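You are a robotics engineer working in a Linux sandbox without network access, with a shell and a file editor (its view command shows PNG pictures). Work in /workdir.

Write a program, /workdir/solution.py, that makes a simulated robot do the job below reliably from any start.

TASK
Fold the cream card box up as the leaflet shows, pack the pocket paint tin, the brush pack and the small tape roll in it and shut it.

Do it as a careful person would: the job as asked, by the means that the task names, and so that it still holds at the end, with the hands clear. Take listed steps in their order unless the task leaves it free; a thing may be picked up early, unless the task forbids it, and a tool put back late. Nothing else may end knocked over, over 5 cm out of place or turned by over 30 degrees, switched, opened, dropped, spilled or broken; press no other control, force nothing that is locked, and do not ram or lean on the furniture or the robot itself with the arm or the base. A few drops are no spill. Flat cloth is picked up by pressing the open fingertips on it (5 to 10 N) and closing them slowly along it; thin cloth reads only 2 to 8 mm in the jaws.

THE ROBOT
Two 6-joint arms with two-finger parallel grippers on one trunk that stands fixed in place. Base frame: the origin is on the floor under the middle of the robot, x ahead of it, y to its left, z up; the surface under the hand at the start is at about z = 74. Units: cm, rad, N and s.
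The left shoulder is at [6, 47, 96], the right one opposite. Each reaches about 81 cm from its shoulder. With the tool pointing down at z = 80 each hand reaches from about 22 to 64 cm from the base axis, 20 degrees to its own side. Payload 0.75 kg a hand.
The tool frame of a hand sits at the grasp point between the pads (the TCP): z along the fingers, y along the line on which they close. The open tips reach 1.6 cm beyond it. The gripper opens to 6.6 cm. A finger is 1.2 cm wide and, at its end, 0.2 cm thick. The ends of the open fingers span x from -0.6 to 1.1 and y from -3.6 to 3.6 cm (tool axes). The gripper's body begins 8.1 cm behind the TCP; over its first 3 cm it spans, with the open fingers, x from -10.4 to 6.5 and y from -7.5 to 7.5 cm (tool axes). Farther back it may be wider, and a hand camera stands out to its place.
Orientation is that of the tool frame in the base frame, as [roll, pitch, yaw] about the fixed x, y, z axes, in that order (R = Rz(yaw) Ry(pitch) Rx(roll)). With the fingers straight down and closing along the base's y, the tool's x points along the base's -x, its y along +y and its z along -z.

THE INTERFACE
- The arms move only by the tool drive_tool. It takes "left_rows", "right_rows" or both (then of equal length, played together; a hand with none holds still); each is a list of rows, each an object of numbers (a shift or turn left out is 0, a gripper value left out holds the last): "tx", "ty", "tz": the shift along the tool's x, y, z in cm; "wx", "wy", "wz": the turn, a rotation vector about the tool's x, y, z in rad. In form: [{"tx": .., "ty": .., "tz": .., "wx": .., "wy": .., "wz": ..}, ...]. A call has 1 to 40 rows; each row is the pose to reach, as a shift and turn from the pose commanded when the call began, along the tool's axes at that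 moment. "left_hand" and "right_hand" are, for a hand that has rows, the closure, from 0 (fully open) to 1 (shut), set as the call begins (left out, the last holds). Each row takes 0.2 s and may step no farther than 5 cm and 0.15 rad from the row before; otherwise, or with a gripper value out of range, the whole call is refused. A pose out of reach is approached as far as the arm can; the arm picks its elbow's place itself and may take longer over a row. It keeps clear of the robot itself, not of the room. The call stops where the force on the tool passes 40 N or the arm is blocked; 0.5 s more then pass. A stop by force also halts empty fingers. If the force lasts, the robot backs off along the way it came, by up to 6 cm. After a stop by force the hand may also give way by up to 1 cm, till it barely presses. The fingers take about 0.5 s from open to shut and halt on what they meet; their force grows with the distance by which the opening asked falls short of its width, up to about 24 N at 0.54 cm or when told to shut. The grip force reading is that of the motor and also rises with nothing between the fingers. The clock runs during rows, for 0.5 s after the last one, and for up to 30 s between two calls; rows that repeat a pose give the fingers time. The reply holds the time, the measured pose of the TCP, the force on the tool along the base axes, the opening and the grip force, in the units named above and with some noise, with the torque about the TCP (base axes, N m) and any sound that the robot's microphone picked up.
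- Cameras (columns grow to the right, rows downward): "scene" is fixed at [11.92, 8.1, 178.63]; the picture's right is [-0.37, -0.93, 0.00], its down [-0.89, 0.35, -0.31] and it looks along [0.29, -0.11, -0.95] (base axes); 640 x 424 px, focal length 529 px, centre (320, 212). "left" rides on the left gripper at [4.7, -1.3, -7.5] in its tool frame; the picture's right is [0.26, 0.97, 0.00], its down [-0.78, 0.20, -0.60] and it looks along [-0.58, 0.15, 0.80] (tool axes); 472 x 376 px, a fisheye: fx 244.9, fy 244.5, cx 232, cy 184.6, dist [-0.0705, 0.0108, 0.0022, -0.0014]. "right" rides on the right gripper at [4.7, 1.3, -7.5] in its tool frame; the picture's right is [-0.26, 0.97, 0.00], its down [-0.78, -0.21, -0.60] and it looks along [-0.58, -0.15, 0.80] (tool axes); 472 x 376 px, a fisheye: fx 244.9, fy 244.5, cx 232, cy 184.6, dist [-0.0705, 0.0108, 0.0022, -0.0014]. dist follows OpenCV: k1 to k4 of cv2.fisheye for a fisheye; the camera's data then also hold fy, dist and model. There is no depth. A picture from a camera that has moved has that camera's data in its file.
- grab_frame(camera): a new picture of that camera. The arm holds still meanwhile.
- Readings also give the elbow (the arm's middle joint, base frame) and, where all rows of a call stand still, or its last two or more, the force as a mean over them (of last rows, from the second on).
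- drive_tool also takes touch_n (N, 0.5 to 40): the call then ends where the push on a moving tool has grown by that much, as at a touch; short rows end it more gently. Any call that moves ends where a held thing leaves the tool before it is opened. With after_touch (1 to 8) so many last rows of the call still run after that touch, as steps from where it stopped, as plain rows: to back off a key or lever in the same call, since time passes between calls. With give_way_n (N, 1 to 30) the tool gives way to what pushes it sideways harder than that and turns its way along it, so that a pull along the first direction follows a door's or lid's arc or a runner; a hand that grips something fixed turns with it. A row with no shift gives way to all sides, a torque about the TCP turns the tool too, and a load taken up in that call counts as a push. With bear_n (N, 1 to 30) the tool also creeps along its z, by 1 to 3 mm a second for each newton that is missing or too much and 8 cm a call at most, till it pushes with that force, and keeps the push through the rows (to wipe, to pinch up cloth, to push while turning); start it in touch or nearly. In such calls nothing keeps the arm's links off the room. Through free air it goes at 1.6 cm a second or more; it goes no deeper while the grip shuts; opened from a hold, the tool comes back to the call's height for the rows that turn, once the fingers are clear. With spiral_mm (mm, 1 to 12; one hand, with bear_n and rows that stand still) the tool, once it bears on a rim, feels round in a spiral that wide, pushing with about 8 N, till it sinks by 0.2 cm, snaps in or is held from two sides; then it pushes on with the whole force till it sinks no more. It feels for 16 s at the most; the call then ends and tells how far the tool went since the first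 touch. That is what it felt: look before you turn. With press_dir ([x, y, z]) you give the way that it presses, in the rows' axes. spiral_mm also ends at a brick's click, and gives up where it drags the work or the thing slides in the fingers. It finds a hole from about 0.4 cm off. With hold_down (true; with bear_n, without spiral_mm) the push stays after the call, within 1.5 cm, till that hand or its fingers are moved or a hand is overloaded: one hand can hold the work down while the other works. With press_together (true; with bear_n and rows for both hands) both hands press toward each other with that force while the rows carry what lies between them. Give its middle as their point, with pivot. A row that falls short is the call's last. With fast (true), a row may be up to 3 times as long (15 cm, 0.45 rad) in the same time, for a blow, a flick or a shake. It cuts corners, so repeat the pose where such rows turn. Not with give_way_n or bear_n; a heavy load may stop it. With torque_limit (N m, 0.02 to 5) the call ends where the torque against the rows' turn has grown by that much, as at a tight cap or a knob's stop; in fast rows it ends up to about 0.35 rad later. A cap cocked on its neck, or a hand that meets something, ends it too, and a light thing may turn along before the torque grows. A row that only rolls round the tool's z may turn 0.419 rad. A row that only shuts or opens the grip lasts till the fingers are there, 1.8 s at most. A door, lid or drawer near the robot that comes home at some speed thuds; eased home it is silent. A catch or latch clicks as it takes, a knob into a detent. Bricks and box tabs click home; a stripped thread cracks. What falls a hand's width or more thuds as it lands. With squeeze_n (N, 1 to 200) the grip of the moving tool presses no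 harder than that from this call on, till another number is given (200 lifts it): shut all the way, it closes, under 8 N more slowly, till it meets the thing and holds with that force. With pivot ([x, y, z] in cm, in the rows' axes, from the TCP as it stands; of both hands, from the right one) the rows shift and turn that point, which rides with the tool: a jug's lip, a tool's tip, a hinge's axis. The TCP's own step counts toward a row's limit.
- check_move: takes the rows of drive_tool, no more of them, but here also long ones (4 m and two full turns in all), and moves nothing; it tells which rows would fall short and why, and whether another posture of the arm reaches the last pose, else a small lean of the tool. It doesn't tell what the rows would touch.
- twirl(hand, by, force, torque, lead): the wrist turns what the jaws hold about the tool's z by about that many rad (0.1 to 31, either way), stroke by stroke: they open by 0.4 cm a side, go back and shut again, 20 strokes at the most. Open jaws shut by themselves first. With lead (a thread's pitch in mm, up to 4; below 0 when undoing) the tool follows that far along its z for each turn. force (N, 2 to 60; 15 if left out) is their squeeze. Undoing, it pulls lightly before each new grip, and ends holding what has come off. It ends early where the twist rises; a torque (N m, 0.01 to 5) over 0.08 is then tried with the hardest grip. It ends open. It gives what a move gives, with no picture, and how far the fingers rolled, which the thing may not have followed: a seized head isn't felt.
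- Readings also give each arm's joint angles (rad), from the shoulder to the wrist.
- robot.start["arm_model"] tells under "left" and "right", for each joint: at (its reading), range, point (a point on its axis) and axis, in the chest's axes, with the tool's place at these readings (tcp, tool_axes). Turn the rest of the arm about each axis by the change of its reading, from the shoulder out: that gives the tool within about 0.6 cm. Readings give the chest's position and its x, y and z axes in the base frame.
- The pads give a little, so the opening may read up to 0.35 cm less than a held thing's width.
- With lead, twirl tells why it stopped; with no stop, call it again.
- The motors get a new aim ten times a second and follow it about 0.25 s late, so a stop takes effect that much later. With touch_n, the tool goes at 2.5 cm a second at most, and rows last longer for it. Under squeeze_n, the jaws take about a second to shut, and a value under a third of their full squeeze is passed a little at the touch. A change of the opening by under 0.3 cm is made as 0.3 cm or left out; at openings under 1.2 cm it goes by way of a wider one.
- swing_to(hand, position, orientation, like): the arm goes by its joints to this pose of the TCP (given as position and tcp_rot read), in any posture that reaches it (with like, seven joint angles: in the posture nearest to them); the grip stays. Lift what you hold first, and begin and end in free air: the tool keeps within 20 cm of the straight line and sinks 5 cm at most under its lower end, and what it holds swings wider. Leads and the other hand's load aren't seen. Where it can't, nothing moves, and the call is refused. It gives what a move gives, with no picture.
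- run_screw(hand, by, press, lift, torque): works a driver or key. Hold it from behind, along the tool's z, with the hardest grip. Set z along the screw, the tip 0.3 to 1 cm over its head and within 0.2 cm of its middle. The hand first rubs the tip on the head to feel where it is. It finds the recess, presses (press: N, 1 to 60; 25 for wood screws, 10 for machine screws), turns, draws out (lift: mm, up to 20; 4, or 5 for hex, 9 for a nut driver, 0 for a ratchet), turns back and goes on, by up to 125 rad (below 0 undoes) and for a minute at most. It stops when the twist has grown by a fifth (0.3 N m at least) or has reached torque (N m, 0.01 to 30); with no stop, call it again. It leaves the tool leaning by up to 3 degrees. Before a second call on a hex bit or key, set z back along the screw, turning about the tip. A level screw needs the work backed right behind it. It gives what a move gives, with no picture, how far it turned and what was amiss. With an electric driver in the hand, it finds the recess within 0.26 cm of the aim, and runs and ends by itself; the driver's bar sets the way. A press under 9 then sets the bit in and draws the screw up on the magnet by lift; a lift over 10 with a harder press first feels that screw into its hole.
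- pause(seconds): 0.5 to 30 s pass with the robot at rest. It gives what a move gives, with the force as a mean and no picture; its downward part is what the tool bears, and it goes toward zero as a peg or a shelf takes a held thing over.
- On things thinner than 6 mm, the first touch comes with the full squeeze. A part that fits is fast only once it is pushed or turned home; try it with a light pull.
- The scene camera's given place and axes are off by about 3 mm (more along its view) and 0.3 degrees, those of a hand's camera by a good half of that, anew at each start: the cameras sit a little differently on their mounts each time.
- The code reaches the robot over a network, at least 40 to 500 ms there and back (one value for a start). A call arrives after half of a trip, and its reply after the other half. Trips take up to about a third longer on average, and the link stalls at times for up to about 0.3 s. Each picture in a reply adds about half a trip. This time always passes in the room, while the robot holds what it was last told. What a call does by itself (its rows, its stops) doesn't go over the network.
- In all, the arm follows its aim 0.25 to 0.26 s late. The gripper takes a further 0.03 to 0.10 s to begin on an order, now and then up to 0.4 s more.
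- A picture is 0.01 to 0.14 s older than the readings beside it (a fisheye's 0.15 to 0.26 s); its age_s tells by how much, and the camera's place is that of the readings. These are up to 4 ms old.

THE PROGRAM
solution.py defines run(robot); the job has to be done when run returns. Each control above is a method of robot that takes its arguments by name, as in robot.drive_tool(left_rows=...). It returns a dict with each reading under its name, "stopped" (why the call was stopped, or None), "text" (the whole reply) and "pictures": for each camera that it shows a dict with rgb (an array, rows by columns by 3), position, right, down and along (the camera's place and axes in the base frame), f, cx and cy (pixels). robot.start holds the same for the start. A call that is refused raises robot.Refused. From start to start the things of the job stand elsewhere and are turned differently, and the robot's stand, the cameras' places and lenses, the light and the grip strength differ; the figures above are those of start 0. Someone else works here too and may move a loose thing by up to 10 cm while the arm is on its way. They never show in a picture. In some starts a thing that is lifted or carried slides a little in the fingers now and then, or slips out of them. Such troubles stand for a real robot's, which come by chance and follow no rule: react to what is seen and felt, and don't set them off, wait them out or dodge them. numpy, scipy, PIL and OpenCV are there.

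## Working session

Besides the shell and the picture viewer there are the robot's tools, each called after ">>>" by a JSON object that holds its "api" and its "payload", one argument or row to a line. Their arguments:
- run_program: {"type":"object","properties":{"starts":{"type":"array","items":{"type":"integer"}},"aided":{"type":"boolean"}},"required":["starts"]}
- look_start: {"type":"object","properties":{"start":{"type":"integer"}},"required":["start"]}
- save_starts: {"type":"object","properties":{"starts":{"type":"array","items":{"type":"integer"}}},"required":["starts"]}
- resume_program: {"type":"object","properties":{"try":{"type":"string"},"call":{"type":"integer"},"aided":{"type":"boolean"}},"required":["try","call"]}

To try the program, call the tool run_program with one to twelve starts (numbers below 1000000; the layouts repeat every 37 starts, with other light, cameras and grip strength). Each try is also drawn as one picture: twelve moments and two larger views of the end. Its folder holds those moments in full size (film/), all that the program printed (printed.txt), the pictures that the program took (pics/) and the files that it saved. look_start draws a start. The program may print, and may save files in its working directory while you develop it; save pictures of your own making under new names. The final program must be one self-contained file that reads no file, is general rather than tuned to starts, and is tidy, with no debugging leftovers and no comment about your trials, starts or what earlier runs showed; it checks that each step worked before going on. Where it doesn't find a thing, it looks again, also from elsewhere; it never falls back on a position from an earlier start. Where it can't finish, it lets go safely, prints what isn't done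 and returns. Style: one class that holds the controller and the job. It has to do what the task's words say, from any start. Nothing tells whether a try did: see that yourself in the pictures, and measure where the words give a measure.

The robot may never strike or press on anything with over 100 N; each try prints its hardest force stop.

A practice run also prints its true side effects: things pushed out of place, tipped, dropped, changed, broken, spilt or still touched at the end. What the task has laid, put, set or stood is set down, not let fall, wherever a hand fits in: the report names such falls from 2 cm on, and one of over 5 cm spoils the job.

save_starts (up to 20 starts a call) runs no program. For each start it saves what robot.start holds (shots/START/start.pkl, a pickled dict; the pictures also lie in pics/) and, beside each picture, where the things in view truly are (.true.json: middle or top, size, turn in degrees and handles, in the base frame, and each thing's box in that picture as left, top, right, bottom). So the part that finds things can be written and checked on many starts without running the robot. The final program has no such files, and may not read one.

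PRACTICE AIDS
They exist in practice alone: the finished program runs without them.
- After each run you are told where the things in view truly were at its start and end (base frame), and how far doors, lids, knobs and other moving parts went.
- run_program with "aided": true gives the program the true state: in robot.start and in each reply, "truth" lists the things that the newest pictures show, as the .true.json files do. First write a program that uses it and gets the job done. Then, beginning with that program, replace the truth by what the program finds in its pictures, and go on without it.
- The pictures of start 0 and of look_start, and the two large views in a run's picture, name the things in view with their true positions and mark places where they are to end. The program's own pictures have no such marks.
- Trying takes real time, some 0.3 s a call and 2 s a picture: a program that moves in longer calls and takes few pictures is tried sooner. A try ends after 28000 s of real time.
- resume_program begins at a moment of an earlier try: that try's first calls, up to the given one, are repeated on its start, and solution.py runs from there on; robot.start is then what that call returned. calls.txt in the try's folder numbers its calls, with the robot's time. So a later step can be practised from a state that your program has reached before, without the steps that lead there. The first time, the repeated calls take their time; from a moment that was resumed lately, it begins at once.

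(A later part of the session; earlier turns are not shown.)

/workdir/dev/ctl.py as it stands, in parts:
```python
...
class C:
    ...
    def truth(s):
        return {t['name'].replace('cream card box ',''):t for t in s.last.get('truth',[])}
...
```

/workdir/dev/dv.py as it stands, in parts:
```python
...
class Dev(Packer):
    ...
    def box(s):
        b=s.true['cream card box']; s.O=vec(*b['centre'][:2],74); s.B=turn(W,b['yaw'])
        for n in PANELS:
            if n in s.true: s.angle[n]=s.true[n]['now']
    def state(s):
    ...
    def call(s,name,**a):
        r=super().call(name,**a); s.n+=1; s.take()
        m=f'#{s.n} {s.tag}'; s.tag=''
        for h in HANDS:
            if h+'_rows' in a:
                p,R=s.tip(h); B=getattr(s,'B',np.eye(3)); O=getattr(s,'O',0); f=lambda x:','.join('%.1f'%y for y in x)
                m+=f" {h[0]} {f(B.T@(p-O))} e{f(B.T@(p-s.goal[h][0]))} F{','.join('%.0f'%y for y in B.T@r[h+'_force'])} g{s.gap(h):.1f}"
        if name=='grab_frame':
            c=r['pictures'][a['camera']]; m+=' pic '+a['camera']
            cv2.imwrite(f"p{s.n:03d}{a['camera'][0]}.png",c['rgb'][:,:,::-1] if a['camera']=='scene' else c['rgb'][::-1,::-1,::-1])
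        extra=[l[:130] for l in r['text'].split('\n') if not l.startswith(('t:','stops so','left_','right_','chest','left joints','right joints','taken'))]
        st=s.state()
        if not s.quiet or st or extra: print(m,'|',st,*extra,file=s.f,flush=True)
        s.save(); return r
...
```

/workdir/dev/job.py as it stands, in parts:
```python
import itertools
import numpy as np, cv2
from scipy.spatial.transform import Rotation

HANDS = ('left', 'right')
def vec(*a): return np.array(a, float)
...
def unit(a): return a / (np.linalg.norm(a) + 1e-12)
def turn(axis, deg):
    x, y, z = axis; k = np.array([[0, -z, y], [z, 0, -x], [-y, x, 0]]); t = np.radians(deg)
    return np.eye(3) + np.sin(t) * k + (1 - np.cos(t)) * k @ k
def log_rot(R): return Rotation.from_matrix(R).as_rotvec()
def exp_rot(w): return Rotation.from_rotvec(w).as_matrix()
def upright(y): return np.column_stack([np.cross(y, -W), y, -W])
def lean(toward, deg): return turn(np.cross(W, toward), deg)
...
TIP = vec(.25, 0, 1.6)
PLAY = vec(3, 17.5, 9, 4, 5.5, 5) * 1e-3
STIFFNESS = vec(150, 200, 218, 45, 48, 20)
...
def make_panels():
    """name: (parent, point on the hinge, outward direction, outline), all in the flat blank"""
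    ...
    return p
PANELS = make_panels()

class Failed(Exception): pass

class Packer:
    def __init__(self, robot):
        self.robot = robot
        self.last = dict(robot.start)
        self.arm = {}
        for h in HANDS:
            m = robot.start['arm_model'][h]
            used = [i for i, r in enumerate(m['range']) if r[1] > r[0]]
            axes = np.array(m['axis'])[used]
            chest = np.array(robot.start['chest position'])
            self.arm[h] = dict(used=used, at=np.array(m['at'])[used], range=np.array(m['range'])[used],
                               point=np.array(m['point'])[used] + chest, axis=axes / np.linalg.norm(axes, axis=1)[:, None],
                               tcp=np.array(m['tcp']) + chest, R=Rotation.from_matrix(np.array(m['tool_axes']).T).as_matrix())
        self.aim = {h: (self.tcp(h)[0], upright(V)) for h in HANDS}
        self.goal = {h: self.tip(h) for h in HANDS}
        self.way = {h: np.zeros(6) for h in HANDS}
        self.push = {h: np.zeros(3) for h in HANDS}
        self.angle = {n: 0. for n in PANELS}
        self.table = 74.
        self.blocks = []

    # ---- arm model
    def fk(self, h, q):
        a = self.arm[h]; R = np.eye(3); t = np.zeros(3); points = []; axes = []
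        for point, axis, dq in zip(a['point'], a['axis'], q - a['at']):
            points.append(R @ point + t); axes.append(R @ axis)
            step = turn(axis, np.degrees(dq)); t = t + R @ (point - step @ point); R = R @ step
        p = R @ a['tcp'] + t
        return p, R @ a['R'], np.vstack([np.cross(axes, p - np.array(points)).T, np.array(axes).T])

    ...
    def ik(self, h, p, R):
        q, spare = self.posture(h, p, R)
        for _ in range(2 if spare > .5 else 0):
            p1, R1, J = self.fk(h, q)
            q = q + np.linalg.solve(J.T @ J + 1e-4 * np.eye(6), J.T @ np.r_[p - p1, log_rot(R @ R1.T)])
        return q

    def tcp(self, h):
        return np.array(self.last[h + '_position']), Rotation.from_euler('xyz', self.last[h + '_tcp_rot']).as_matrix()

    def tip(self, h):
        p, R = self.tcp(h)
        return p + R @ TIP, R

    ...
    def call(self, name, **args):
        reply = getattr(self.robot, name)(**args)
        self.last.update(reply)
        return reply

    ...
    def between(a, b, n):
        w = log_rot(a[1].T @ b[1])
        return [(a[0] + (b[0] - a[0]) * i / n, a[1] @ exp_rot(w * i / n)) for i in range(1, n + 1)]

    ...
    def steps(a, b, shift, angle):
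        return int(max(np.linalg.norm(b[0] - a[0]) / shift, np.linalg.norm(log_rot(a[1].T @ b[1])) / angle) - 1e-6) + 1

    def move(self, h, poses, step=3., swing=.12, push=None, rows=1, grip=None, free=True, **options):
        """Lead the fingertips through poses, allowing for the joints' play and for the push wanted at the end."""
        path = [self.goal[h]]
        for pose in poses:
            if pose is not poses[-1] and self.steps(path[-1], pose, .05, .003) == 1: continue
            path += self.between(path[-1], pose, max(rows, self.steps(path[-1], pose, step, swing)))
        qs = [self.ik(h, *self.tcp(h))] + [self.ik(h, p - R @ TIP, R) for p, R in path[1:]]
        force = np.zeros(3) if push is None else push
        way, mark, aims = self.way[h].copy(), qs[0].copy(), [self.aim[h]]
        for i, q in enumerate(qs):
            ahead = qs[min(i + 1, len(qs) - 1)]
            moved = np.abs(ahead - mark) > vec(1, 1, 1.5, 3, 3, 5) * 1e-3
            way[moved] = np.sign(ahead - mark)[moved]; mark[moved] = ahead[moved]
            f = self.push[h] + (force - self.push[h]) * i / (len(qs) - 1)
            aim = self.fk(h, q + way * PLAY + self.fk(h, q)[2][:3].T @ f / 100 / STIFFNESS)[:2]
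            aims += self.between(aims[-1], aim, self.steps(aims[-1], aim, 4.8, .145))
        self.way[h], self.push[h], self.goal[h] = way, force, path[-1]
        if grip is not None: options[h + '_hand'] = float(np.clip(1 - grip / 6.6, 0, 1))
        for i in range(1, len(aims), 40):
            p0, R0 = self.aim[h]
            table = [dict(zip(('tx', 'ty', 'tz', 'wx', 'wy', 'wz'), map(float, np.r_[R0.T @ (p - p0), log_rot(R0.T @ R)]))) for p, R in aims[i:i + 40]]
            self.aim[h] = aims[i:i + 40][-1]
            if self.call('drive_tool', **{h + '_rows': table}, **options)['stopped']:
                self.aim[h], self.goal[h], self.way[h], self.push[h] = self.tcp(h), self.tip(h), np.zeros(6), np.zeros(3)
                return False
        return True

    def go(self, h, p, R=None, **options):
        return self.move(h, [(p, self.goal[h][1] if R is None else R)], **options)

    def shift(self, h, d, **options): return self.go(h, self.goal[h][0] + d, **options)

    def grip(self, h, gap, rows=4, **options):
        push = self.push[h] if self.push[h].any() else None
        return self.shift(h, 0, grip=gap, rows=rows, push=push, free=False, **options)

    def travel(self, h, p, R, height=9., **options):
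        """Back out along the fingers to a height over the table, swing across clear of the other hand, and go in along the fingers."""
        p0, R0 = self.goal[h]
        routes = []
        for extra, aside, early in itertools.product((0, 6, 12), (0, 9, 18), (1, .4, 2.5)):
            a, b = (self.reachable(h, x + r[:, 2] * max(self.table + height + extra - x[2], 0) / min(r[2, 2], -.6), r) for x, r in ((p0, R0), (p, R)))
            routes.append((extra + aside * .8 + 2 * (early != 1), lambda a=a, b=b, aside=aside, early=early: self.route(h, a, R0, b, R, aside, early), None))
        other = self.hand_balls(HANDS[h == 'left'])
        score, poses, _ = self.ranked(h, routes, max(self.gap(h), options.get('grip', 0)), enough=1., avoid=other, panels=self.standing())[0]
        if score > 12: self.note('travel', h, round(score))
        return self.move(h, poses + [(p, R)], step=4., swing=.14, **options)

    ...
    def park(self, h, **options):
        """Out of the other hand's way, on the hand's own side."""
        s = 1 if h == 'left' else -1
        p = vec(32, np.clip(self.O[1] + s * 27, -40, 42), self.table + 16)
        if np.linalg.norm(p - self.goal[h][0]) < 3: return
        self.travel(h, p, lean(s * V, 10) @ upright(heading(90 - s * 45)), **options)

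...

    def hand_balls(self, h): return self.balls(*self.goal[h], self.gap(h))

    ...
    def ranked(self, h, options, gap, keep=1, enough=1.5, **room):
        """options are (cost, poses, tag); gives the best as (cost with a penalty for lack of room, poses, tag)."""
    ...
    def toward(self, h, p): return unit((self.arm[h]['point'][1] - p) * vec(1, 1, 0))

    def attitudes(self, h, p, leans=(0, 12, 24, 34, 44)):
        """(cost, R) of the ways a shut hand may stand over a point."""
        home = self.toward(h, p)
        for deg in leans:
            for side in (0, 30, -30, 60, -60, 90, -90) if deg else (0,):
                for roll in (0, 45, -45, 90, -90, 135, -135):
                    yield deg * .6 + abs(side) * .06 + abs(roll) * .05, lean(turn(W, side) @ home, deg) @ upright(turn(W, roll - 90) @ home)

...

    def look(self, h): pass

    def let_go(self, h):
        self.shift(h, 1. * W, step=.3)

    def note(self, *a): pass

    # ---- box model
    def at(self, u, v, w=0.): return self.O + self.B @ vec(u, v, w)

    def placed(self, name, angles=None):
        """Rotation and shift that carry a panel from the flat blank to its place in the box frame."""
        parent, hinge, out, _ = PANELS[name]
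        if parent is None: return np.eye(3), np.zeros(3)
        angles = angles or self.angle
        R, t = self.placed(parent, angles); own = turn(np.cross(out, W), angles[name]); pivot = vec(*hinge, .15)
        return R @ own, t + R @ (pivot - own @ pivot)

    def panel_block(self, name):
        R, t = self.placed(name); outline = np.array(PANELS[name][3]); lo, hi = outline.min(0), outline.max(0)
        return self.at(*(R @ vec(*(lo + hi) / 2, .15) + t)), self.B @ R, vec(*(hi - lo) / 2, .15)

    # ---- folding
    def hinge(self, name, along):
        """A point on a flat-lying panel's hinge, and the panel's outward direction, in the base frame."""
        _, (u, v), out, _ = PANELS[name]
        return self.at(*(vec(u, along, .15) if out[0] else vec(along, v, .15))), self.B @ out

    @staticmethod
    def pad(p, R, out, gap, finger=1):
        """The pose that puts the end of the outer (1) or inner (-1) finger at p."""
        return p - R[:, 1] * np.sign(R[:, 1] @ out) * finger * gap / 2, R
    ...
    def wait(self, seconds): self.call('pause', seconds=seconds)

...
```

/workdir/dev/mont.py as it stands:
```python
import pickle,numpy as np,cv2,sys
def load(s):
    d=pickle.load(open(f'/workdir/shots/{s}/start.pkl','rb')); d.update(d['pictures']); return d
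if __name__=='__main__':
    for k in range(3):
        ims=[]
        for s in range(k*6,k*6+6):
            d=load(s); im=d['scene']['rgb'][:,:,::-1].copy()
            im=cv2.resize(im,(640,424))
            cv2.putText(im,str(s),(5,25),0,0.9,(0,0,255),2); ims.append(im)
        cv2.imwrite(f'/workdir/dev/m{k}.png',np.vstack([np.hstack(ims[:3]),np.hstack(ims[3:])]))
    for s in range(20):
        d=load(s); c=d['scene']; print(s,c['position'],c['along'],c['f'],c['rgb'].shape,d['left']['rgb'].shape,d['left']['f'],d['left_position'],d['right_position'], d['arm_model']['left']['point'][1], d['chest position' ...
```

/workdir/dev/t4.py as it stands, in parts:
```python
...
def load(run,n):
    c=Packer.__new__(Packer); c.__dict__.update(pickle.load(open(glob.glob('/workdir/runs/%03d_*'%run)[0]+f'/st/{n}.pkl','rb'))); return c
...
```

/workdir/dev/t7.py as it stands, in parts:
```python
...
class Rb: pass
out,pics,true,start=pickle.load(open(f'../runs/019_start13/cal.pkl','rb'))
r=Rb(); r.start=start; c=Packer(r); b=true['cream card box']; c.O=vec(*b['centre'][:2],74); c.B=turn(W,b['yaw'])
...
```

```bash
cd /workdir/dev; cat > t11.py <<'E'
from job import *
import pickle,glob
np.set_printoptions(precision=2,suppress=True,linewidth=200)
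class Rb: pass
out,pics,true,start=pickle.load(open(f'../runs/019_start13/cal.pkl','rb'))
r=Rb(); r.start=start; c=Packer(r)
L=[pickle.load(open(f'../runs/019_start13/st/{n}.pkl','rb'))['last'] for n in range(1,60)]
print([k for k in L[5] if 'left' in k]); print(L[5]['left_tcp_rot'],L[5]['left_position'])
key=[k for k in L[5] if 'joint' in k and 'right' in k][0]
Q=np.array([l[key] for l in L[3:]]); print('idle right joints sd mrad',Q.std(0)*1e3); print('pos sd mm',np.std([l['right_position'] for l in L[3:]],0)*10)
Rs=[Rotation.from_euler('xyz',l['right_tcp_rot']).as_matrix() for l in L[3:]]; print('rot sd mrad',np.std([log_rot(R@Rs[0].T) for R in Rs],0)*1e3)
key=key.replace('right','left'); E=[]
for l in L:
    p,R,_=c.fk('left',np.array(l[key])[c.arm['left']['used']]); E.append(np.r_[(l['left_position']-p)*10,log_rot(Rotation.from_euler('xyz',l['left_tcp_rot']).as_matrix()@R.T)*1e3])
print(np.mean(E,0),np.std(E,0))
print(start['arm_model']['left'])
E
python3 t11.py
```

```text
['left_position', 'left_tcp_rot', 'left_force', 'left_wrist_torque', 'left_finger_gap', 'left_grasp_force', 'left_joint angles', 'left_elbow', "left joints allow a turn about the tool's z of", 'left_mean force']
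[-3.009, -0.164, 2.115] [40.29, 20.13, 79.3]
idle right joints sd mrad [0.51 1.61 0.   0.93 0.9  0.57 0.96]
pos sd mm [0.4  0.12 0.8 ]
rot sd mrad [1.06 1.96 0.92]
[ 0.16 -0.14 -0.01  0.04 -0.1   0.13] [0.31 0.26 0.3  0.91 0.89 1.05]
{'at': [1.00217, 0.76306, 0.0, 0.70215, 0.00035, 1.69297, 0.99938], 'range': [[-3.05433, 3.05433], [-1.81514, 1.22173], [0.0, 0.0], [0.03491, 3.10669], [-3.05433, 3.05433], [-1.8326, 2.19911], [-3.05433, 3.05433]], 'point': [[6.0, 47.0, -4.81], [6.0, 47.0, 0.0], [6.0, 47.0, 0.0], [19.48, 25.9, 17.57], [30.19, 9.14, 19.68], [35.54, 0.76, 20.73], [35.45, 0.91, 10.26]], 'axis': [[0.0, 0.0, -1.0], [0.8427, 0.5384, 0.0], [0.0, 0.0, 0.0], [0.8427, 0.5384, 0.0], [-0.5354, 0.838, -0.1055], [0.8427, 0.5384, -0.0004], [0.0092, -0.0136, 0.9999]], 'slides': [False, False, False, False, False, False, False], 'tcp': [35.37, 1.03, 0.76], 'tool_axes': [[-1.0, 0.002, 0.0084], [0.0021, 0.9999, 0.0136], [-0.0084, 0.0136, -0.9999]]}
```

```bash
cd /workdir/dev; cp job.py job_v1.py; python3 - <<'E'
import re
s=open('job.py').read()
s=s.replace("import numpy as np, cv2\n","import numpy as np, cv2\nfrom scipy.ndimage import map_coordinates\n")
s=s.replace('''PLAY = vec(3, 17.5, 9, 4, 5.5, 5) * 1e-3''','''CORNERS = np.array([[.93, -3.37, 1.5], [.93, 3.37, 1.5]])
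PLAY = vec(2.2, 20.5, 7, 3.5, 5, 5) * 1e-3''')
s=s.replace('''PANELS = make_panels()
''','''PANELS = make_panels()
HINGES = list(PANELS)[1:]
def lineage(name): return [name] + lineage(PANELS[name][0]) if PANELS[name][0] else []
CARRIES = np.array([[n in lineage(m) for n in HINGES] for m in PANELS])

def make_edges():
    """Points along the panels' outlines: panel number, point, tangent, outward normal, and whether the card is cut there."""
    rows = []
    for i, name in enumerate(PANELS):
        outline = np.array(PANELS[name][3]); others = [np.float32(PANELS[n][3]) for n in PANELS if n != name]
        for a, b in zip(outline, np.roll(outline, -1, 0)):
            t = unit(b - a); n = t[::-1] * [1, -1]
            if cv2.pointPolygonTest(np.float32(outline), tuple((a + b) / 2 + n * .05), False) > 0: n = -n
            for s in np.arange(.4, np.linalg.norm(b - a) - .3, .5):
                p = a + t * s
                rows.append([i, *p, .15, *t, 0, *n, 0, all(cv2.pointPolygonTest(o, tuple(p + n * .02), False) < 0 for o in others)])
    rows = np.array(rows)
    return rows[:, 0].astype(int), rows[:, 1:4], rows[:, 4:7], rows[:, 7:10], rows[:, 10] > 0
EDGES = make_edges()

def hull_planes(outline):
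    hull = cv2.convexHull(np.float32(outline))[:, 0]; t = np.roll(hull, -1, 0) - hull
    n = t[:, ::-1] * [1, -1] / np.linalg.norm(t, axis=1)[:, None]
    return n, (n * hull).sum(1)
HULLS = [hull_planes(p[3]) for p in PANELS.values()]

# what the estimate holds: joint offsets, cameras' seats, the joints' slack in one picture, the box's place, its hinges
JOINTS = {'left': slice(0, 6), 'right': slice(6, 12)}
SEAT = {'left': slice(12, 18), 'right': slice(18, 24), 'scene': slice(24, 30)}
SLACK, PLACE, FOLDS = slice(30, 36), slice(36, 39), slice(39, 39 + len(HINGES))
''')
s=s.replace('''        self.aim = {h: (self.tcp(h)[0], upright(V)) for h in HANDS}
''','''        self.x = np.zeros(FOLDS.stop)
        self.P = np.diag(np.r_[[.02, .02, .02, .04, .04, .04] * 2, [.15, .15, .25, .004, .004, .004] * 2, .3, .3, .6, [.006] * 3, np.zeros(9 + len(HINGES))] ** 2)
        self.mount = {}
        for h in HANDS:
            (p, R), (eye, axes) = self.read(h), self.given(robot.start['pictures'][h])
            self.mount[h] = R.T @ (eye - p), R.T @ axes
        self.aim = {h: (self.read(h)[0], upright(V)) for h in HANDS}
        self.bias, self.trims = {h: np.zeros(6) for h in HANDS}, {h: 0 for h in HANDS}
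''')
s=s.replace("        self.angle = {n: 0. for n in PANELS}\n","")
s=s.replace('''    def tcp(self, h):
        return np.array(self.last[h + '_position']), Rotation.from_euler('xyz', self.last[h + '_tcp_rot']).as_matrix()

    def tip(self, h):
        p, R = self.tcp(h)
''','''    def read(self, h):
        return np.array(self.last[h + '_position']), Rotation.from_euler('xyz', self.last[h + '_tcp_rot']).as_matrix()

    def joints(self, h): return self.ik(h, *self.read(h)) + self.x[JOINTS[h]]

    def tip(self, h):
        p, R, _ = self.fk(h, self.joints(h))
''')
a=s.index("    def move(self"); b=s.index("    def go(self")
s=s[:a]+'''    def lead(self, h, q, way, force):
        """How far the joints' aim has to lie ahead of q for friction, weight and the force that the hand is to exert."""
        J = self.fk(h, q)[2]; stretch = np.hypot(*J[:2, 0]) / 10 - 5.2
        return way * (PLAY + vec(0, .002, 0, 0, 0, 0) * stretch) + self.bias[h] - vec(0, .005, 0, 0, 0, 0) * stretch + J[:3].T @ force / 100 / STIFFNESS

    def trim(self, h):
        """Learn the joints' standing error from a slow move that ended in free air."""
        q = self.joints(h); self.trims[h] += 1
        error = self.ik(h, *self.aim[h]) + self.x[JOINTS[h]] - q - self.lead(h, q, self.way[h], np.zeros(3))
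        self.note('trim', h, np.round(error * 1e3), np.round(self.bias[h] * 1e3))
        self.bias[h] += np.clip(error / min(self.trims[h], 4), -.03 / self.trims[h] - .002, .03 / self.trims[h] + .002)

    def move(self, h, poses, step=3., swing=.12, push=None, rows=1, grip=None, ease=0, **options):
        """Lead the fingertips through poses, allowing for the joints' play and for the push wanted at the end."""
        path = [self.goal[h]]
        for pose in poses:
            if pose is not poses[-1] and self.steps(path[-1], pose, .05, .003) == 1: continue
            path += self.between(path[-1], pose, max(rows, self.steps(path[-1], pose, step, swing)))
        for _ in range(ease): path.insert(-1, self.between(path[-2], path[-1], 2)[0])
        qs = [self.joints(h)] + [self.ik(h, p - R @ TIP, R) for p, R in path[1:]]
        force = np.zeros(3) if push is None else push
        way, mark, aims = self.way[h].copy(), qs[0].copy(), [self.aim[h]]
        for i, q in enumerate(qs):
            ahead = qs[min(i + 1, len(qs) - 1)]
            moved = np.abs(ahead - mark) > vec(1, 1, 1.5, 3, 3, 5) * 1e-3
            way[moved] = np.sign(ahead - mark)[moved]; mark[moved] = ahead[moved]
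            f = self.push[h] + (force - self.push[h]) * i / (len(qs) - 1)
            aim = self.fk(h, q - self.x[JOINTS[h]] + self.lead(h, q, way, f))[:2]
            aims += self.between(aims[-1], aim, self.steps(aims[-1], aim, 4.8, .145))
        self.way[h], self.push[h], self.goal[h] = way, force, path[-1]
        if grip is not None: options[h + '_hand'] = float(np.clip(1 - grip / 6.6, 0, 1))
        for i in range(1, len(aims), 40):
            p0, R0 = self.aim[h]
            table = [dict(zip(('tx', 'ty', 'tz', 'wx', 'wy', 'wz'), map(float, np.r_[R0.T @ (p - p0), log_rot(R0.T @ R)]))) for p, R in aims[i:i + 40]]
            self.aim[h] = aims[i:i + 40][-1]
            if self.call('drive_tool', **{h + '_rows': table}, **options)['stopped']:
                self.aim[h], self.goal[h], self.way[h], self.push[h] = self.read(h), self.tip(h), np.zeros(6), np.zeros(3)
                return False
        return True

'''+s[b:]
s=s.replace(", free=False","")
s=s.replace("return self.move(h, poses + [(p, R)], step=4., swing=.14, **options)","return self.move(h, poses + [(p, R)], step=4., swing=.14, ease=3, **options)")
s=s.replace('''    def look(self, h): pass
''','''    def look(self, h): pass

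    def settle(self, h, d, **options):
        """A slow move through free air that ends at rest."""
        if self.shift(h, d, step=.4, ease=2, **options): self.trim(h)
''')
s=s.replace('''    def at(self, u, v, w=0.): return self.O + self.B @ vec(u, v, w)
''','''    @property
    def O(self): return vec(*self.x[PLACE][:2], self.table)

    @property
    def B(self): return turn(W, np.degrees(self.x[PLACE][2]))

    @property
    def angle(self): return dict(zip(HINGES, np.degrees(self.x[FOLDS])))

    def at(self, u, v, w=0.): return self.O + self.B @ vec(u, v, w)

    def doubt(self, where, spread):
        """Forget how part of the estimate hangs together with the rest."""
        index = np.arange(len(self.x))[where]
        self.P[index, :] = 0; self.P[:, index] = 0; self.P[index, index] = np.square(spread)
''')
s=s.replace('''    # ---- folding
''','''    def frames(self, angles=None):
        """Every panel's rotation and shift from the flat blank to the base frame."""
        angles, O, B = angles or self.angle, self.O, self.B
        own = [self.placed(n, angles) for n in PANELS]
        return np.array([B @ R for R, _ in own]), np.array([O + B @ t for _, t in own])

    # ---- seeing
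    @staticmethod
    def given(picture):
        u, _, v = np.linalg.svd(np.column_stack([picture['right'], picture['down'], picture['along']]))
        return np.array(picture['position'], float), u @ v

    def view(self, name, picture=None):
        picture = picture or self.call('grab_frame', camera=name)['pictures'][name]
        rgb = np.float32(picture['rgb']) + 4
        view = dict(picture, name=name, pose=self.given(picture), shade=cv2.GaussianBlur(np.log(rgb.mean(2)), (0, 0), .7),
                    warmth=cv2.GaussianBlur(np.log(rgb[..., 0] / rgb[..., 2]), (0, 0), 1.))
        view['robot'] = np.vstack([self.hand_balls(h)[:10] * [1, 1, 1, 1.15] if h == name else np.vstack([self.hand_balls(h), self.arm_balls(h)]) for h in HANDS])
        if name in HANDS:
            R = view['pose'][1] @ self.mount[name][1].T
            view['q'] = self.ik(name, view['pose'][0] - R @ self.mount[name][0], R)
        return view

    def eye(self, view):
        """Where the camera truly stood, by the present estimate."""
        name, (p, R) = view['name'], view['pose']
        if name in HANDS:
            (p0, R0, _), (p1, R1, _) = self.fk(name, view['q']), self.fk(name, view['q'] + self.x[JOINTS[name]] + self.x[SLACK])
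            p, R = p1 + R1 @ R0.T @ (p - p0), R1 @ R0.T @ R
        seat = self.x[SEAT[name]]
        return p + R @ seat[:3], R @ exp_rot(seat[3:])

    @staticmethod
    def project(view, eye, points):
        d = (points - eye[0]) @ eye[1]
        if view.get('model') == 'fisheye':
            r = np.hypot(d[..., 0], d[..., 1]) + 1e-9; a = np.minimum(np.arctan2(r, d[..., 2]), 1.5)
            scale = a * np.polyval([*view['dist'][::-1], 1], a * a) / r
        else:
            scale = 1 / np.maximum(d[..., 2], 1e-3)
        return d[..., :2] * scale[..., None] * [view['f'], view.get('fy', view['f'])] + [view['cx'], view['cy']]

    @staticmethod
    def sample(image, pixels): return map_coordinates(image, [pixels[..., 1], pixels[..., 0]], order=1, mode='nearest')

    @staticmethod
    def first_hit(frames, origin, points):
        """How far along the rays to points (1 is at the point) the card is first met."""
        nearest = np.full(len(points), np.inf)
        for R, t, (normals, limits) in zip(*frames, HULLS):
            o = R.T @ (origin - t); d = (points - origin) @ R
            s = (.15 - o[2]) / (d[:, 2] + 1e-9)
            hit = (s > 0) & ((o[:2] + d[:, :2] * s[:, None]) @ normals.T < limits).all(1)
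            nearest[hit] = np.minimum(nearest, s)[hit]
        return nearest

    def outline(self, view, angles=None, only=None):
        """The card's edges that the view should show: panel, point in the blank, pixel, normal in the picture, and whether it stands clear of other card."""
        eye, frames = self.eye(view), self.frames(angles)
        panel, point, tangent, normal, cut = EDGES if only is None else (e[only[EDGES[0]]] for e in EDGES)
        R = frames[0][panel]; X = np.einsum('nij,nj->ni', R, point) + frames[1][panel]
        ray = X - eye[0]; depth = np.linalg.norm(ray, axis=1)
        across = np.cross(ray, np.einsum('nij,nj->ni', R, tangent)); across /= np.linalg.norm(across, axis=1)[:, None]
        facing = np.einsum('nij,nj,ni->n', R, normal, across); across *= np.where(facing < 0, -1, 1)[:, None]
        face = .15 * np.sign((R[:, :, 2] * across).sum(1))
        X, point = X + R[:, :, 2] * face[:, None], point + np.outer(face, W)
        pixel = self.project(view, eye, X); along = self.project(view, eye, X + .05 * np.einsum('nij,nj->ni', R, tangent)) - pixel
        n = along[:, ::-1] * [1, -1] / (np.linalg.norm(along, axis=1)[:, None] + 1e-9)
        n *= np.sign(((self.project(view, eye, X + .05 * across) - pixel) * n).sum(1))[:, None]
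        beside = self.first_hit(frames, eye[0], X + across * (.25 + depth[:, None] * .008))
        clear = np.isinf(beside) & np.isinf(self.first_hit(frames, eye[0], X + across * .06))
        seen = (self.first_hit(frames, eye[0], X - across * .2) > 1 - 1 / depth) & (clear | cut & (beside > 1 + .8 / depth))
        height, width = view['shade'].shape
        seen &= (np.abs(pixel - [width / 2, height / 2]) < [width / 2 - 6, height / 2 - 6]).all(1) & (ray @ eye[1][:, 2] > .55 * depth)
        seen &= np.linalg.norm(along, axis=1) > .02 * view['f'] / depth
        centre = view['robot'][:, :3] - eye[0]; s = np.clip(ray @ centre.T / depth[:, None], 0, depth[:, None])
        seen &= (s * s - 2 * s * (ray @ centre.T) / depth[:, None] + (centre**2).sum(1) > view['robot'][:, 3]**2).all(1)
        return panel[seen], point[seen], pixel[seen], n[seen], clear[seen]

    def contrast(self, view, pixel, n, clear, reach):
        """The strength of a card's edge at half-pixel steps along the normals."""
        at = pixel[:, None] + np.arange(-reach - 3, reach + 3.1, .5)[None, :, None] * n[:, None]
        shade, warmth = self.sample(view['shade'], at), self.sample(view['warmth'], at)
        step, tint = shade[:, 4:-8] - shade[:, 8:-4], warmth[:, 4:-8] - warmth[:, 8:-4]
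        against_table = np.hypot(step, 2 * tint) * (warmth[:, :-12] - warmth[:, 12:] > .08) * (shade[:, 12:] > shade[:, :-12] - 1.05)
        return np.where(clear[:, None], against_table, np.abs(step) * (np.abs(shade[:, 12:] - shade[:, :-12]) < .8))

    def slopes(self, view, panel, point, n):
        """Where points of the card lie along the normals n in the picture, and how that changes with the estimate."""
        eye, (Rs, ts), name = self.eye(view), self.frames(), view['name']
        X = np.einsum('nij,nj->ni', Rs[panel], point) + ts[panel]
        at = (self.project(view, eye, X) * n).sum(1)
        g = np.column_stack([(self.project(view, eye, X + d * 1e-3) * n).sum(1) - at for d in np.eye(3)]) * 1e3
        def spin(centre): return np.cross(X - centre, g)
        J = np.zeros((len(X), len(self.x)))
        J[:, SEAT[name]] = -np.hstack([g @ eye[1], spin(eye[0]) @ eye[1]])
        if name in HANDS:
            tcp, _, arm = self.fk(name, view['q'] + self.x[JOINTS[name]])
            J[:, JOINTS[name]] = J[:, SLACK] = -np.hstack([g, spin(tcp)]) @ arm
        J[:, PLACE] = np.column_stack([g[:, :2], spin(self.O)[:, 2]])
        for i, (_, hinge, out, _) in enumerate(list(PANELS.values())[1:]):
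            J[:, FOLDS.start + i] = spin(Rs[i + 1] @ vec(*hinge, .15) + ts[i + 1]) @ (Rs[i + 1] @ np.cross(out, W)) * CARRIES[panel, i]
        return at, J, np.linalg.norm(g, axis=1)

    def correct(self, prior, J, error, weight):
        """One step of the estimate toward what was measured; gives the covariance after it."""
        H = J.T @ (J * weight[:, None])
        after = np.linalg.solve(np.eye(len(prior)) + self.P @ H, self.P)
        self.x = prior + after @ (J.T @ (weight * error) + H @ (self.x - prior))
        return (after + after.T) / 2

    def align(self, view, prior, reaches):
        """Draw the model's edges onto the picture's; gives the covariance, how many points agree and how many should be seen."""
        after, agree, pixel = self.P, 0, ()
        for reach in reaches:
            panel, point, pixel, n, clear = self.outline(view)
            if len(pixel) < 8: return self.P, 0, len(pixel)
            strength = self.contrast(view, pixel, n, clear, reach)
            best = np.clip((strength * (1 - .5 * np.linspace(-1, 1, strength.shape[1])**2)).argmax(1), 1, strength.shape[1] - 2)
            a, b, c = (strength[np.arange(len(best)), best + k] for k in (-1, 0, 1))
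            found = (b > np.where(clear, .12, .07)) & (b >= a) & (b >= c)
            target = (pixel * n).sum(1) - reach + (best + np.clip((a - c) / (2 * a - 4 * b + 2 * c - 1e-6), -.5, .5)) / 2
            for _ in range(2):
                at, J, scale = self.slopes(view, panel, point, n)
                noise = np.hypot(.7, .06 * scale) * np.where(clear, 1, 2.5)
                after = self.correct(prior, J, target - at, found / noise**2 / (1 + ((target - at) / (.3 * reach))**2)**2)
            agree = (found & (np.abs(target - at) < 1.2) & clear).sum()
        return after, agree, clear.sum()

    def observe(self, view, tries=1):
        """Update the estimate from a picture; false, and no change, if the picture does not bear the model out."""
        self.doubt(SLACK, vec(1.5, 2, 2.5, 4, 5, 4) * 1e-3)
        prior, results = self.x.copy(), []
        panel, point, _, n, _ = self.outline(view)
        if len(panel) < 8: return False
        J = self.slopes(view, panel, point, n)[1]
        spread = np.sqrt(np.percentile(((J @ self.P) * J).sum(1), 80))
        reaches = [r for r in (26, 18, 12, 8, 5) if r < 3.5 * spread + 2] + [3, 3]
        sizes, modes = np.linalg.eigh(self.P @ J.T @ J @ self.P)
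        kicks = [self.P @ J.T @ J @ m for m in modes.T[::-1][:3]]
        kicks = [k * 1.2 * spread / np.sqrt(np.mean((J @ k)**2) + 1e-12) * s for k in kicks for s in (1, -1)]
        for kick in ([0] + kicks)[:tries]:
            self.x = prior + kick
            after, agree, expected = self.align(view, prior, reaches)
            results.append((agree - .3 * expected, agree, expected, self.x, after))
            if agree > .8 * expected and agree > 40: break
        _, agree, expected, x, after = max(results, key=lambda r: r[0])
        good = agree > max(.55 * expected, 20)
        self.note('see', view['name'], agree, expected, len(results), 'spread %.1f' % spread, '' if good else 'REJECTED')
        self.x, self.P = (x, after) if good else (prior, self.P)
        self.x[SLACK] = 0
        return good

    def plan(self, view, image, height, grid):
        """The picture as a map of the level plane at a height over the table."""
        pixels = np.float32(self.project(view, self.eye(view), np.dstack([*grid, np.full_like(grid[0], self.table + height)])))
        return cv2.remap(image, pixels, None, cv2.INTER_LINEAR, borderMode=cv2.BORDER_REPLICATE)

    def search(self, view, yaws):
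        """Find the box anywhere on the table by its outline."""
        cell, half = .4, 90
        grid = np.meshgrid(np.arange(-20, 110, cell), np.arange(-70, 90, cell))
        shade, warmth = (self.plan(view, view[k], .2, grid) for k in ('shade', 'warmth'))
        floor = np.percentile(shade[100:280, 110:220], 90) - 1.
        gx, gy = (cv2.Sobel(np.maximum(shade, floor) + 2 * warmth, cv2.CV_32F, *d) / 8 for d in ((1, 0), (0, 1)))
        size = np.hypot(gx, gy) + .06; gx, gy = (cv2.GaussianBlur(g / size, (0, 0), 1.) for g in (gx, gy))
        eye, best = self.eye(view)[0], (-np.inf,)
        for yaw in yaws:
            self.x[PLACE][2] = np.radians(yaw); shape = np.zeros((2 * half + 1,) * 2, np.uint8)
            for R, t, panel in zip(*self.frames(), PANELS.values()):
                X = np.column_stack([panel[3], np.full(len(panel[3]), .15)]) @ R.T + t
                X = eye + (X - eye) * ((self.table + .2 - eye[2]) / (X[:, 2:] - eye[2]))
                cv2.fillPoly(shape, [np.int32(((X - self.O)[:, :2] / cell + half) * 16)], 255, cv2.LINE_AA, 4)
            score = sum(cv2.filter2D(g, -1, cv2.Sobel(np.float32(shape), cv2.CV_32F, *d)) for g, d in ((gx, (1, 0)), (gy, (0, 1))))
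            i = np.unravel_index(score.argmax(), score.shape)
            if score[i] > best[0]: best = score[i], grid[0][i], grid[1][i], np.radians(yaw)
        self.x[PLACE] = best[1:]; self.doubt(PLACE, (.6, .6, .03))
        return self.observe(view, 7)

    def finger_corner(self, view, pixel):
        x, y = np.round(pixel).astype(int) - 16
        patch = cv2.resize(np.float32(view['rgb'][y:y + 32, x:x + 32]).mean(2), None, fx=4, fy=4, interpolation=cv2.INTER_CUBIC)
        dark, light = np.percentile(patch[-12:], 15), np.percentile(patch[:12], 10)
        labels = cv2.connectedComponents(np.uint8(patch < dark + min(light - dark, 90) / 2))[1]
        rows, columns = np.nonzero(labels == np.bincount(labels[-1], minlength=2)[1:].argmax() + 1)
        if light < dark + 30 or not len(rows) or rows.min() < 4: return vec(np.nan, np.nan)
        return (vec(columns[rows <= rows.min() + 1].mean(), rows.min()) + .5) / 4 - .5 + [x, y]

    def seat_camera(self, h, views):
        """Tell how the camera sits on the hand from where it shows the open fingers' corners."""
        p, R = self.mount[h]
        def pixels(seat): return self.project(views[0], (p + R @ seat[:3], R @ exp_rot(seat[3:])), CORNERS)
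        seen = np.array([np.ravel([self.finger_corner(v, c) for c in pixels(np.zeros(6))]) for v in views])
        if (np.isfinite(seen).sum(0) < 2).any(): return
        seat, J = self.x[SEAT[h]], np.zeros((4, len(self.x)))
        J[:, SEAT[h]] = np.column_stack([(pixels(seat + d) - pixels(seat)).ravel() * 1e4 for d in np.eye(6) * 1e-4])
        self.P = self.correct(self.x.copy(), J, np.nanmedian(seen, 0) - pixels(seat).ravel(), np.full(4, 1.5))

    def calibrate(self, h):
        """Look at the flat blank from several postures, which tells how far the arm's joints are off their readings."""
        views, agreed = [self.view(h, self.robot.start['pictures'][h])], 0
        for u, v, w, roll, tilt, way in ((0, 0, 15, 0, 0, 0), (-7, 8, 10, -80, 20, 80), (-7, -9, 9, 0, 25, 0), (7, -6, 9, 90, 25, -50), (7, 9, 8, 0, 30, 40),
                                         (0, 6, 7, -80, 5, 0), (-6, 0, 8, 100, 20, -90), (0, 16, 12, 45, 10, 0), (-5, -5, 13, -45, 20, 40), (3, 0, 12, 0, 25, 0)):
            p = self.at(u, v, w); home = self.toward(h, p)
            wanted = lean(turn(W, way) @ home, tilt) @ upright(turn(W, roll - 90) @ home)
            options = [(np.degrees(np.linalg.norm(log_rot(wanted.T @ R))) + d * 3, [(p + home * d, R), (p + home * d - 1.2 * W, R)], None)
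                       for _, R in self.attitudes(h, p) for d in (0, 5, 10, 15)]
            self.travel(h, *self.ranked(h, options, 6.6, avoid=self.hand_balls(HANDS[h == 'left']))[0][1][0], grip=6.6)
            self.settle(h, -1.2 * W); self.wait(.5)
            views.append(self.view(h)); agreed += self.observe(views[-1], 7)
            if agreed == 7: break
        self.seat_camera(h, views)
        self.goal[h] = self.tip(h)
        self.park(h)
        return agreed >= 4

    # ---- folding
''')
s=s.replace('''    def hand_balls(self, h):''','''    def arm_balls(self, h):
        p, R = self.goal[h]; shoulder = self.arm[h]['point'][1]; wrist, elbow = p - 21 * R[:, 2], np.array(self.last[h + '_elbow'])
        return np.column_stack([np.vstack([np.linspace(wrist, elbow, 9), np.linspace(elbow, shoulder, 7)]), np.full(16, 5.)])

    def hand_balls(self, h):''')
open('job.py','w').write(s)
d=open('dv.py').read()
d=d.replace('''        b=s.true['cream card box']; s.O=vec(*b['centre'][:2],74); s.B=turn(W,b['yaw'])
        for n in PANELS:
            if n in s.true: s.angle[n]=s.true[n]['now']''','''        b=s.true['cream card box']; s.x[PLACE]=*b['centre'][:2],np.radians(b['yaw'])
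        for i,n in enumerate(HINGES):
            if n in s.true: s.x[FOLDS.start+i]=np.radians(s.true[n]['now'])''')
d=d.replace("B=getattr(s,'B',np.eye(3)); O=getattr(s,'O',0)","B=s.B; O=s.O")
open('dv.py','w').write(d)
E
cat > t12.py <<'E'
from job import *
import pickle,time,cam
from mont import load
np.set_printoptions(precision=2,suppress=True,linewidth=200)
class Rb: pass
class T(Packer):
    def note(s,*a): s.msg=a
for st in range(20):
    r=Rb(); r.start=load(st); c=T(r); c.x[PLACE]=40,5,0; t=time.time(); v=c.view('scene',r.start['pictures']['scene']); ok=c.search(v,np.arange(-180,180,2.5)); b=cam.truth(st)['cream card box']
    print(st,ok,c.x[PLACE][:2]-b['centre'][:2],'%.1f'%(np.degrees(c.x[PLACE][2])-b['yaw']),c.msg,'%.1fs'%(time.time()-t))
for st in(13,11):
    out,pics,true,start=pickle.load(open(f'../runs/019_start{st}/cal.pkl','rb'))
    r=Rb(); r.start=start; c=T(r); c.x[PLACE]=40,5,0; b=true['cream card box']
    for h in HANDS: c.goal[h]=vec(32,40 if h=='left' else -30,95),upright(V)
    c.search(c.view('scene',pics[0]),np.arange(-60,60,2.5)); vs={'left':[],'right':[]}
    for p in pics[1:9]+pics[17:25]:
        h=p['hand']; o=out[p['i']]; keep=c.goal[h]; c.goal[h]=o[5][0]+o[5][1]@TIP,o[5][1]; c.last[h+'_finger_gap']=o[7]; v=c.view(h,p); t=time.time(); c.observe(v,7); c.goal[h]=keep
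        if o[7]>6: vs[h].append(v)
        print(c.msg,np.degrees(c.x[JOINTS[h]]),c.x[PLACE][:2]-b['centre'][:2],'%.1fs'%(time.time()-t))
    for h in HANDS:
        print(c.x[SEAT[h]][:3]); c.seat_camera(h,vs[h]); print(c.x[SEAT[h]][:3],np.degrees(c.x[JOINTS[h]]))
E
python3 t12.py 2>&1 | sed 's/np.int64//g; s/  */ /g'
```

```text
0 True [-0.15 -0.52] -0.1 ('see', 'scene', (130), (155), 1, 'spread 5.1', '') 2.4s
1 True [ 0.72 -0.8 ] 0.2 ('see', 'scene', (233), (266), 1, 'spread 5.1', '') 2.4s
2 True [ 0.89 -0.48] -0.2 ('see', 'scene', (116), (144), 5, 'spread 5.8', '') 2.6s
3 True [ 0.14 -0.17] -0.8 ('see', 'scene', (180), (226), 7, 'spread 5.3', '') 2.6s
4 True [ 0.44 -0.34] -0.4 ('see', 'scene', (147), (165), 1, 'spread 3.7', '') 2.3s
5 True [0.82 0.23] -0.2 ('see', 'scene', (156), (201), 7, 'spread 4.7', '') 2.6s
6 True [ 0.88 -0.58] 0.5 ('see', 'scene', (125), (146), 1, 'spread 5.7', '') 2.4s
7 True [ 0.48 -0.47] 0.2 ('see', 'scene', (153), (191), 1, 'spread 4.7', '') 2.5s
8 False [ -7.6 -37.9] 145.5 ('see', 'scene', (47), (194), 7, 'spread 4.3', 'REJECTED') 2.6s
9 True [ 0.69 -0.51] -0.1 ('see', 'scene', (164), (189), 1, 'spread 4.8', '') 2.3s
10 True [ 0.48 -0.28] -0.1 ('see', 'scene', (118), (182), 7, 'spread 5.2', '') 2.6s
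11 True [0.65 0.03] -0.1 ('see', 'scene', (117), (135), 1, 'spread 5.0', '') 2.3s
12 True [ 0.31 -0.47] 0.5 ('see', 'scene', (155), (193), 1, 'spread 4.1', '') 2.3s
13 True [-0.02 0.38] 0.0 ('see', 'scene', (150), (170), 1, 'spread 4.6', '') 2.3s
14 True [ 0.74 -0.51] -0.1 ('see', 'scene', (132), (149), 1, 'spread 5.7', '') 2.3s
15 True [ 1.19 -0.02] 0.9 ('see', 'scene', (136), (194), 7, 'spread 4.8', '') 2.7s
16 False [ -3.1 -23.2] 164.5 ('see', 'scene', (40), (241), 7, 'spread 5.7', 'REJECTED') 2.8s
17 True [ 0.48 -0.33] -0.0 ('see', 'scene', (127), (141), 1, 'spread 5.4', '') 2.3s
18 True [ 0.38 -0.25] 0.6 ('see', 'scene', (198), (208), 1, 'spread 4.7', '') 2.4s
19 True [ 0.88 -0.8 ] -0.7 ('see', 'scene', (135), (194), 7, 'spread 4.8', '') 2.5s
('see', 'left', (70), (95), 7, 'spread 20.2', '') [-1.06 0.11 -0.13 0.43 2.14 0.04] [-0.03 0.29] 0.4s
('see', 'left', (77), (97), 7, 'spread 3.6', '') [-1.18 0.11 -0.07 0.65 2.38 0.09] [-0.16 0.31] 0.4s
('see', 'left', (115), (183), 7, 'spread 4.1', '') [-1.09 0.21 -0.17 0.94 2.55 0.08] [-0.25 0.26] 0.4s
('see', 'left', (30), (34), 7, 'spread 3.8', '') [-1.04 0.12 -0.12 1.01 2.58 0.18] [-0.33 0.25] 0.3s
('see', 'left', (45), (46), 1, 'spread 2.9', '') [-1.04 0.16 -0.12 1.02 2.57 0.18] [-0.33 0.25] 0.1s
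('see', 'left', (88), (112), 7, 'spread 2.2', '') [-0.96 0.29 -0.28 1.01 2.67 0.33] [-0.35 0.17] 0.3s
('see', 'left', (78), (97), 2, 'spread 2.3', '') [-0.98 0.28 -0.25 1. 2.65 0.33] [-0.35 0.18] 0.1s
('see', 'left', (76), (94), 7, 'spread 2.9', '') [-0.99 0.52 -0.55 1.05 2.75 0.31] [-0.31 0.11] 0.4s
('see', 'right', (31), (32), 7, 'spread 25.5', '') [ 0.35 -0.13 -0.08 -0.43 0.35 -1.5 ] [-0.34 0.09] 0.5s
('see', 'right', (80), (94), 1, 'spread 11.2', '') [ 0.13 0.14 -0.23 0.07 0.89 -1.56] [-0.48 0. ] 0.1s
('see', 'right', (50), (64), 7, 'spread 4.7', '') [ 0.07 0.12 -0.15 0. 1.03 -1.48] [-0.49 -0.01] 0.4s
('see', 'right', (49), (56), 1, 'spread 3.7', '') [ 0.09 0.12 -0.04 -0.11 0.94 -1.37] [-0.48 -0. ] 0.1s
('see', 'right', (26), (38), 7, 'spread 2.8', '') [ 0.11 0.06 0.14 -0.17 0.81 -1.33] [-0.5 -0.02] 0.3s
('see', 'right', (99), (111), 1, 'spread 2.8', '') [ 0.1 0.05 0.2 -0.16 0.74 -1.3 ] [-0.5 -0.03] 0.0s
('see', 'right', (47), (56), 1, 'spread 2.5', '') [ 0.05 0.12 0.12 -0.17 0.73 -1.39] [-0.47 -0. ] 0.0s
('see', 'right', (42), (44), 1, 'spread 2.5', '') [ 0.04 0.12 0.09 -0.14 0.75 -1.43] [-0.46 0. ] 0.0s
[ 0.01 0.02 -0.15]
[ 0.05 -0.08 -0.05] [-0.88 0.39 -0.62 1.06 2.91 0.19]
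[-0.02 0.16 0.09]
[-0.07 0.11 0.19] [ 0.06 0.02 0.1 -0.17 0.82 -1.32]
('see', 'left', (49), (62), 7, 'spread 19.8', '') [ 0.77 0.11 -0.87 -3.32 0.16 -1.18] [0.56 0.16] 0.5s
('see', 'left', (67), (81), 1, 'spread 3.6', '') [ 0.93 -0.08 -0.58 -3.4 -0.43 -0.73] [0.76 0.03] 0.1s
('see', 'left', (124), (188), 7, 'spread 4.2', '') [ 0.81 0.1 -0.52 -3.79 -0.85 -0.67] [0.8 0.25] 0.4s
('see', 'left', (25), (26), 7, 'spread 3.1', '') [ 0.81 0.13 -0.49 -3.82 -0.94 -0.62] [0.79 0.25] 0.3s
('see', 'left', (38), (48), 7, 'spread 3.2', '') [ 0.9 0.14 -0.28 -3.84 -1.1 -0.53] [0.7 0.28] 0.3s
('see', 'left', (79), (100), 7, 'spread 2.3', '') [ 0.88 0.28 -0.41 -3.82 -1.08 -0.57] [0.73 0.26] 0.3s
('see', 'left', (59), (70), 1, 'spread 2.3', '') [ 0.88 0.28 -0.4 -3.82 -1.1 -0.55] [0.74 0.27] 0.0s
('see', 'left', (69), (95), 7, 'spread 2.9', '') [ 0.8 0.42 -0.6 -3.78 -1.09 -0.69] [0.82 0.24] 0.4s
('see', 'right', (83), (104), 7, 'spread 20.0', '') [-0.06 -0.13 -0.57 0.12 -1.51 1.47] [0.8 0.2] 0.3s
('see', 'right', (27), (48), 7, 'spread 3.9', '') [-0.24 -0.1 -0.67 0.48 -1.29 1.22] [0.77 0.16] 0.4s
('see', 'right', (64), (78), 1, 'spread 4.1', '') [-0.19 0.11 -0.92 0.95 -0.98 1.29] [0.63 0.03] 0.1s
('see', 'right', (56), (62), 1, 'spread 3.2', '') [-0.37 0.05 -0.82 1.39 -0.99 1.02] [ 0.6 -0.02] 0.1s
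('see', 'right', (76), (89), 1, 'spread 2.6', '') [-0.38 0.03 -0.62 1.39 -1.19 1.07] [ 0.58 -0.04] 0.1s
('see', 'right', (75), (90), 1, 'spread 2.8', '') [-0.35 0.08 -0.67 1.36 -1.22 1.12] [ 0.59 -0.01] 0.1s
('see', 'right', (29), (56), 7, 'spread 3.0', 'REJECTED') [-0.35 0.08 -0.67 1.36 -1.22 1.12] [ 0.59 -0.01] 0.4s
('see', 'right', (43), (52), 1, 'spread 2.8', '') [-0.36 0.1 -0.7 1.38 -1.23 1.09] [ 0.59 -0.01] 0.1s
[-0.06 0.14 -0.37]
[-0. 0.13 -0.38] [ 1.14 0.38 -0.53 -3.73 -1.11 -0.81]
[ 0.06 -0.01 -0.1 ]
[ 0.06 -0.05 -0.07] [-0.32 0.06 -0.69 1.37 -1.21 1.1 ]
```

```bash
cd /workdir/dev; cat > vz.py <<'E'
from job import *
def overlay(c,v,k=1,angles=None):
    im=cv2.resize(np.ascontiguousarray(v['rgb'][:,:,::-1]),None,fx=k,fy=k,interpolation=cv2.INTER_CUBIC)
    panel,pt,px,n,clear=c.outline(v,angles)
    if len(px):
        s=c.contrast(v,px,n,clear,1).max(1)
        for p,cl,x in zip(px,clear,s):
            cv2.circle(im,tuple(np.round((p+.5)*k-.5).astype(int)),1,((0,200,0) if x>.12 else (0,0,255)) if cl else ((255,128,0) if x>.07 else (255,0,255)),-1)
    return im if v['name']=='scene' else im[::-1,::-1].copy()
def sheet(ims,n,path='/workdir/dev/a.png'):
    H=max(i.shape[0] for i in ims); Wd=max(i.shape[1] for i in ims)
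    ims=[cv2.copyMakeBorder(i,0,H-i.shape[0],0,Wd-i.shape[1],0) for i in ims]
    while len(ims)%n: ims.append(ims[0]*0)
    cv2.imwrite(path,np.vstack([np.hstack(ims[i:i+n]) for i in range(0,len(ims),n)]))
E
cat > t13.py <<'E'
from vz import *
import pickle,time,cam
from mont import load
class Rb: pass
ims=[]
for st in (8,16,10):
    r=Rb(); r.start=load(st); c=Packer(r); b=cam.truth(st)['cream card box']; c.x[PLACE]=b['centre'][0]+.5,b['centre'][1]-.3,np.radians(b['yaw']); c.doubt(PLACE,(.5,.5,.02)); v=c.view('scene',r.start['pictures']['scene']); print(c.observe(v,7))
    ims.append(overlay(c,v)[30:406,30:502])
out,pics,true,start=pickle.load(open(f'../runs/019_start13/cal.pkl','rb'))
r=Rb(); r.start=start; c=Packer(r); c.x[PLACE]=39.9,2,0
for h in HANDS: c.goal[h]=vec(32,40 if h=='left' else -30,95),upright(V)
for p in pics[1:4]:
    h=p['hand']; o=out[p['i']]; c.goal[h]=o[5][0]+o[5][1]@TIP,o[5][1]; c.last[h+'_finger_gap']=o[7]; v=c.view(h,p); c.observe(v,7); ims.append(overlay(c,v))
sheet(ims,3)
E
python3 t13.py
```

```text
False
True
True
```

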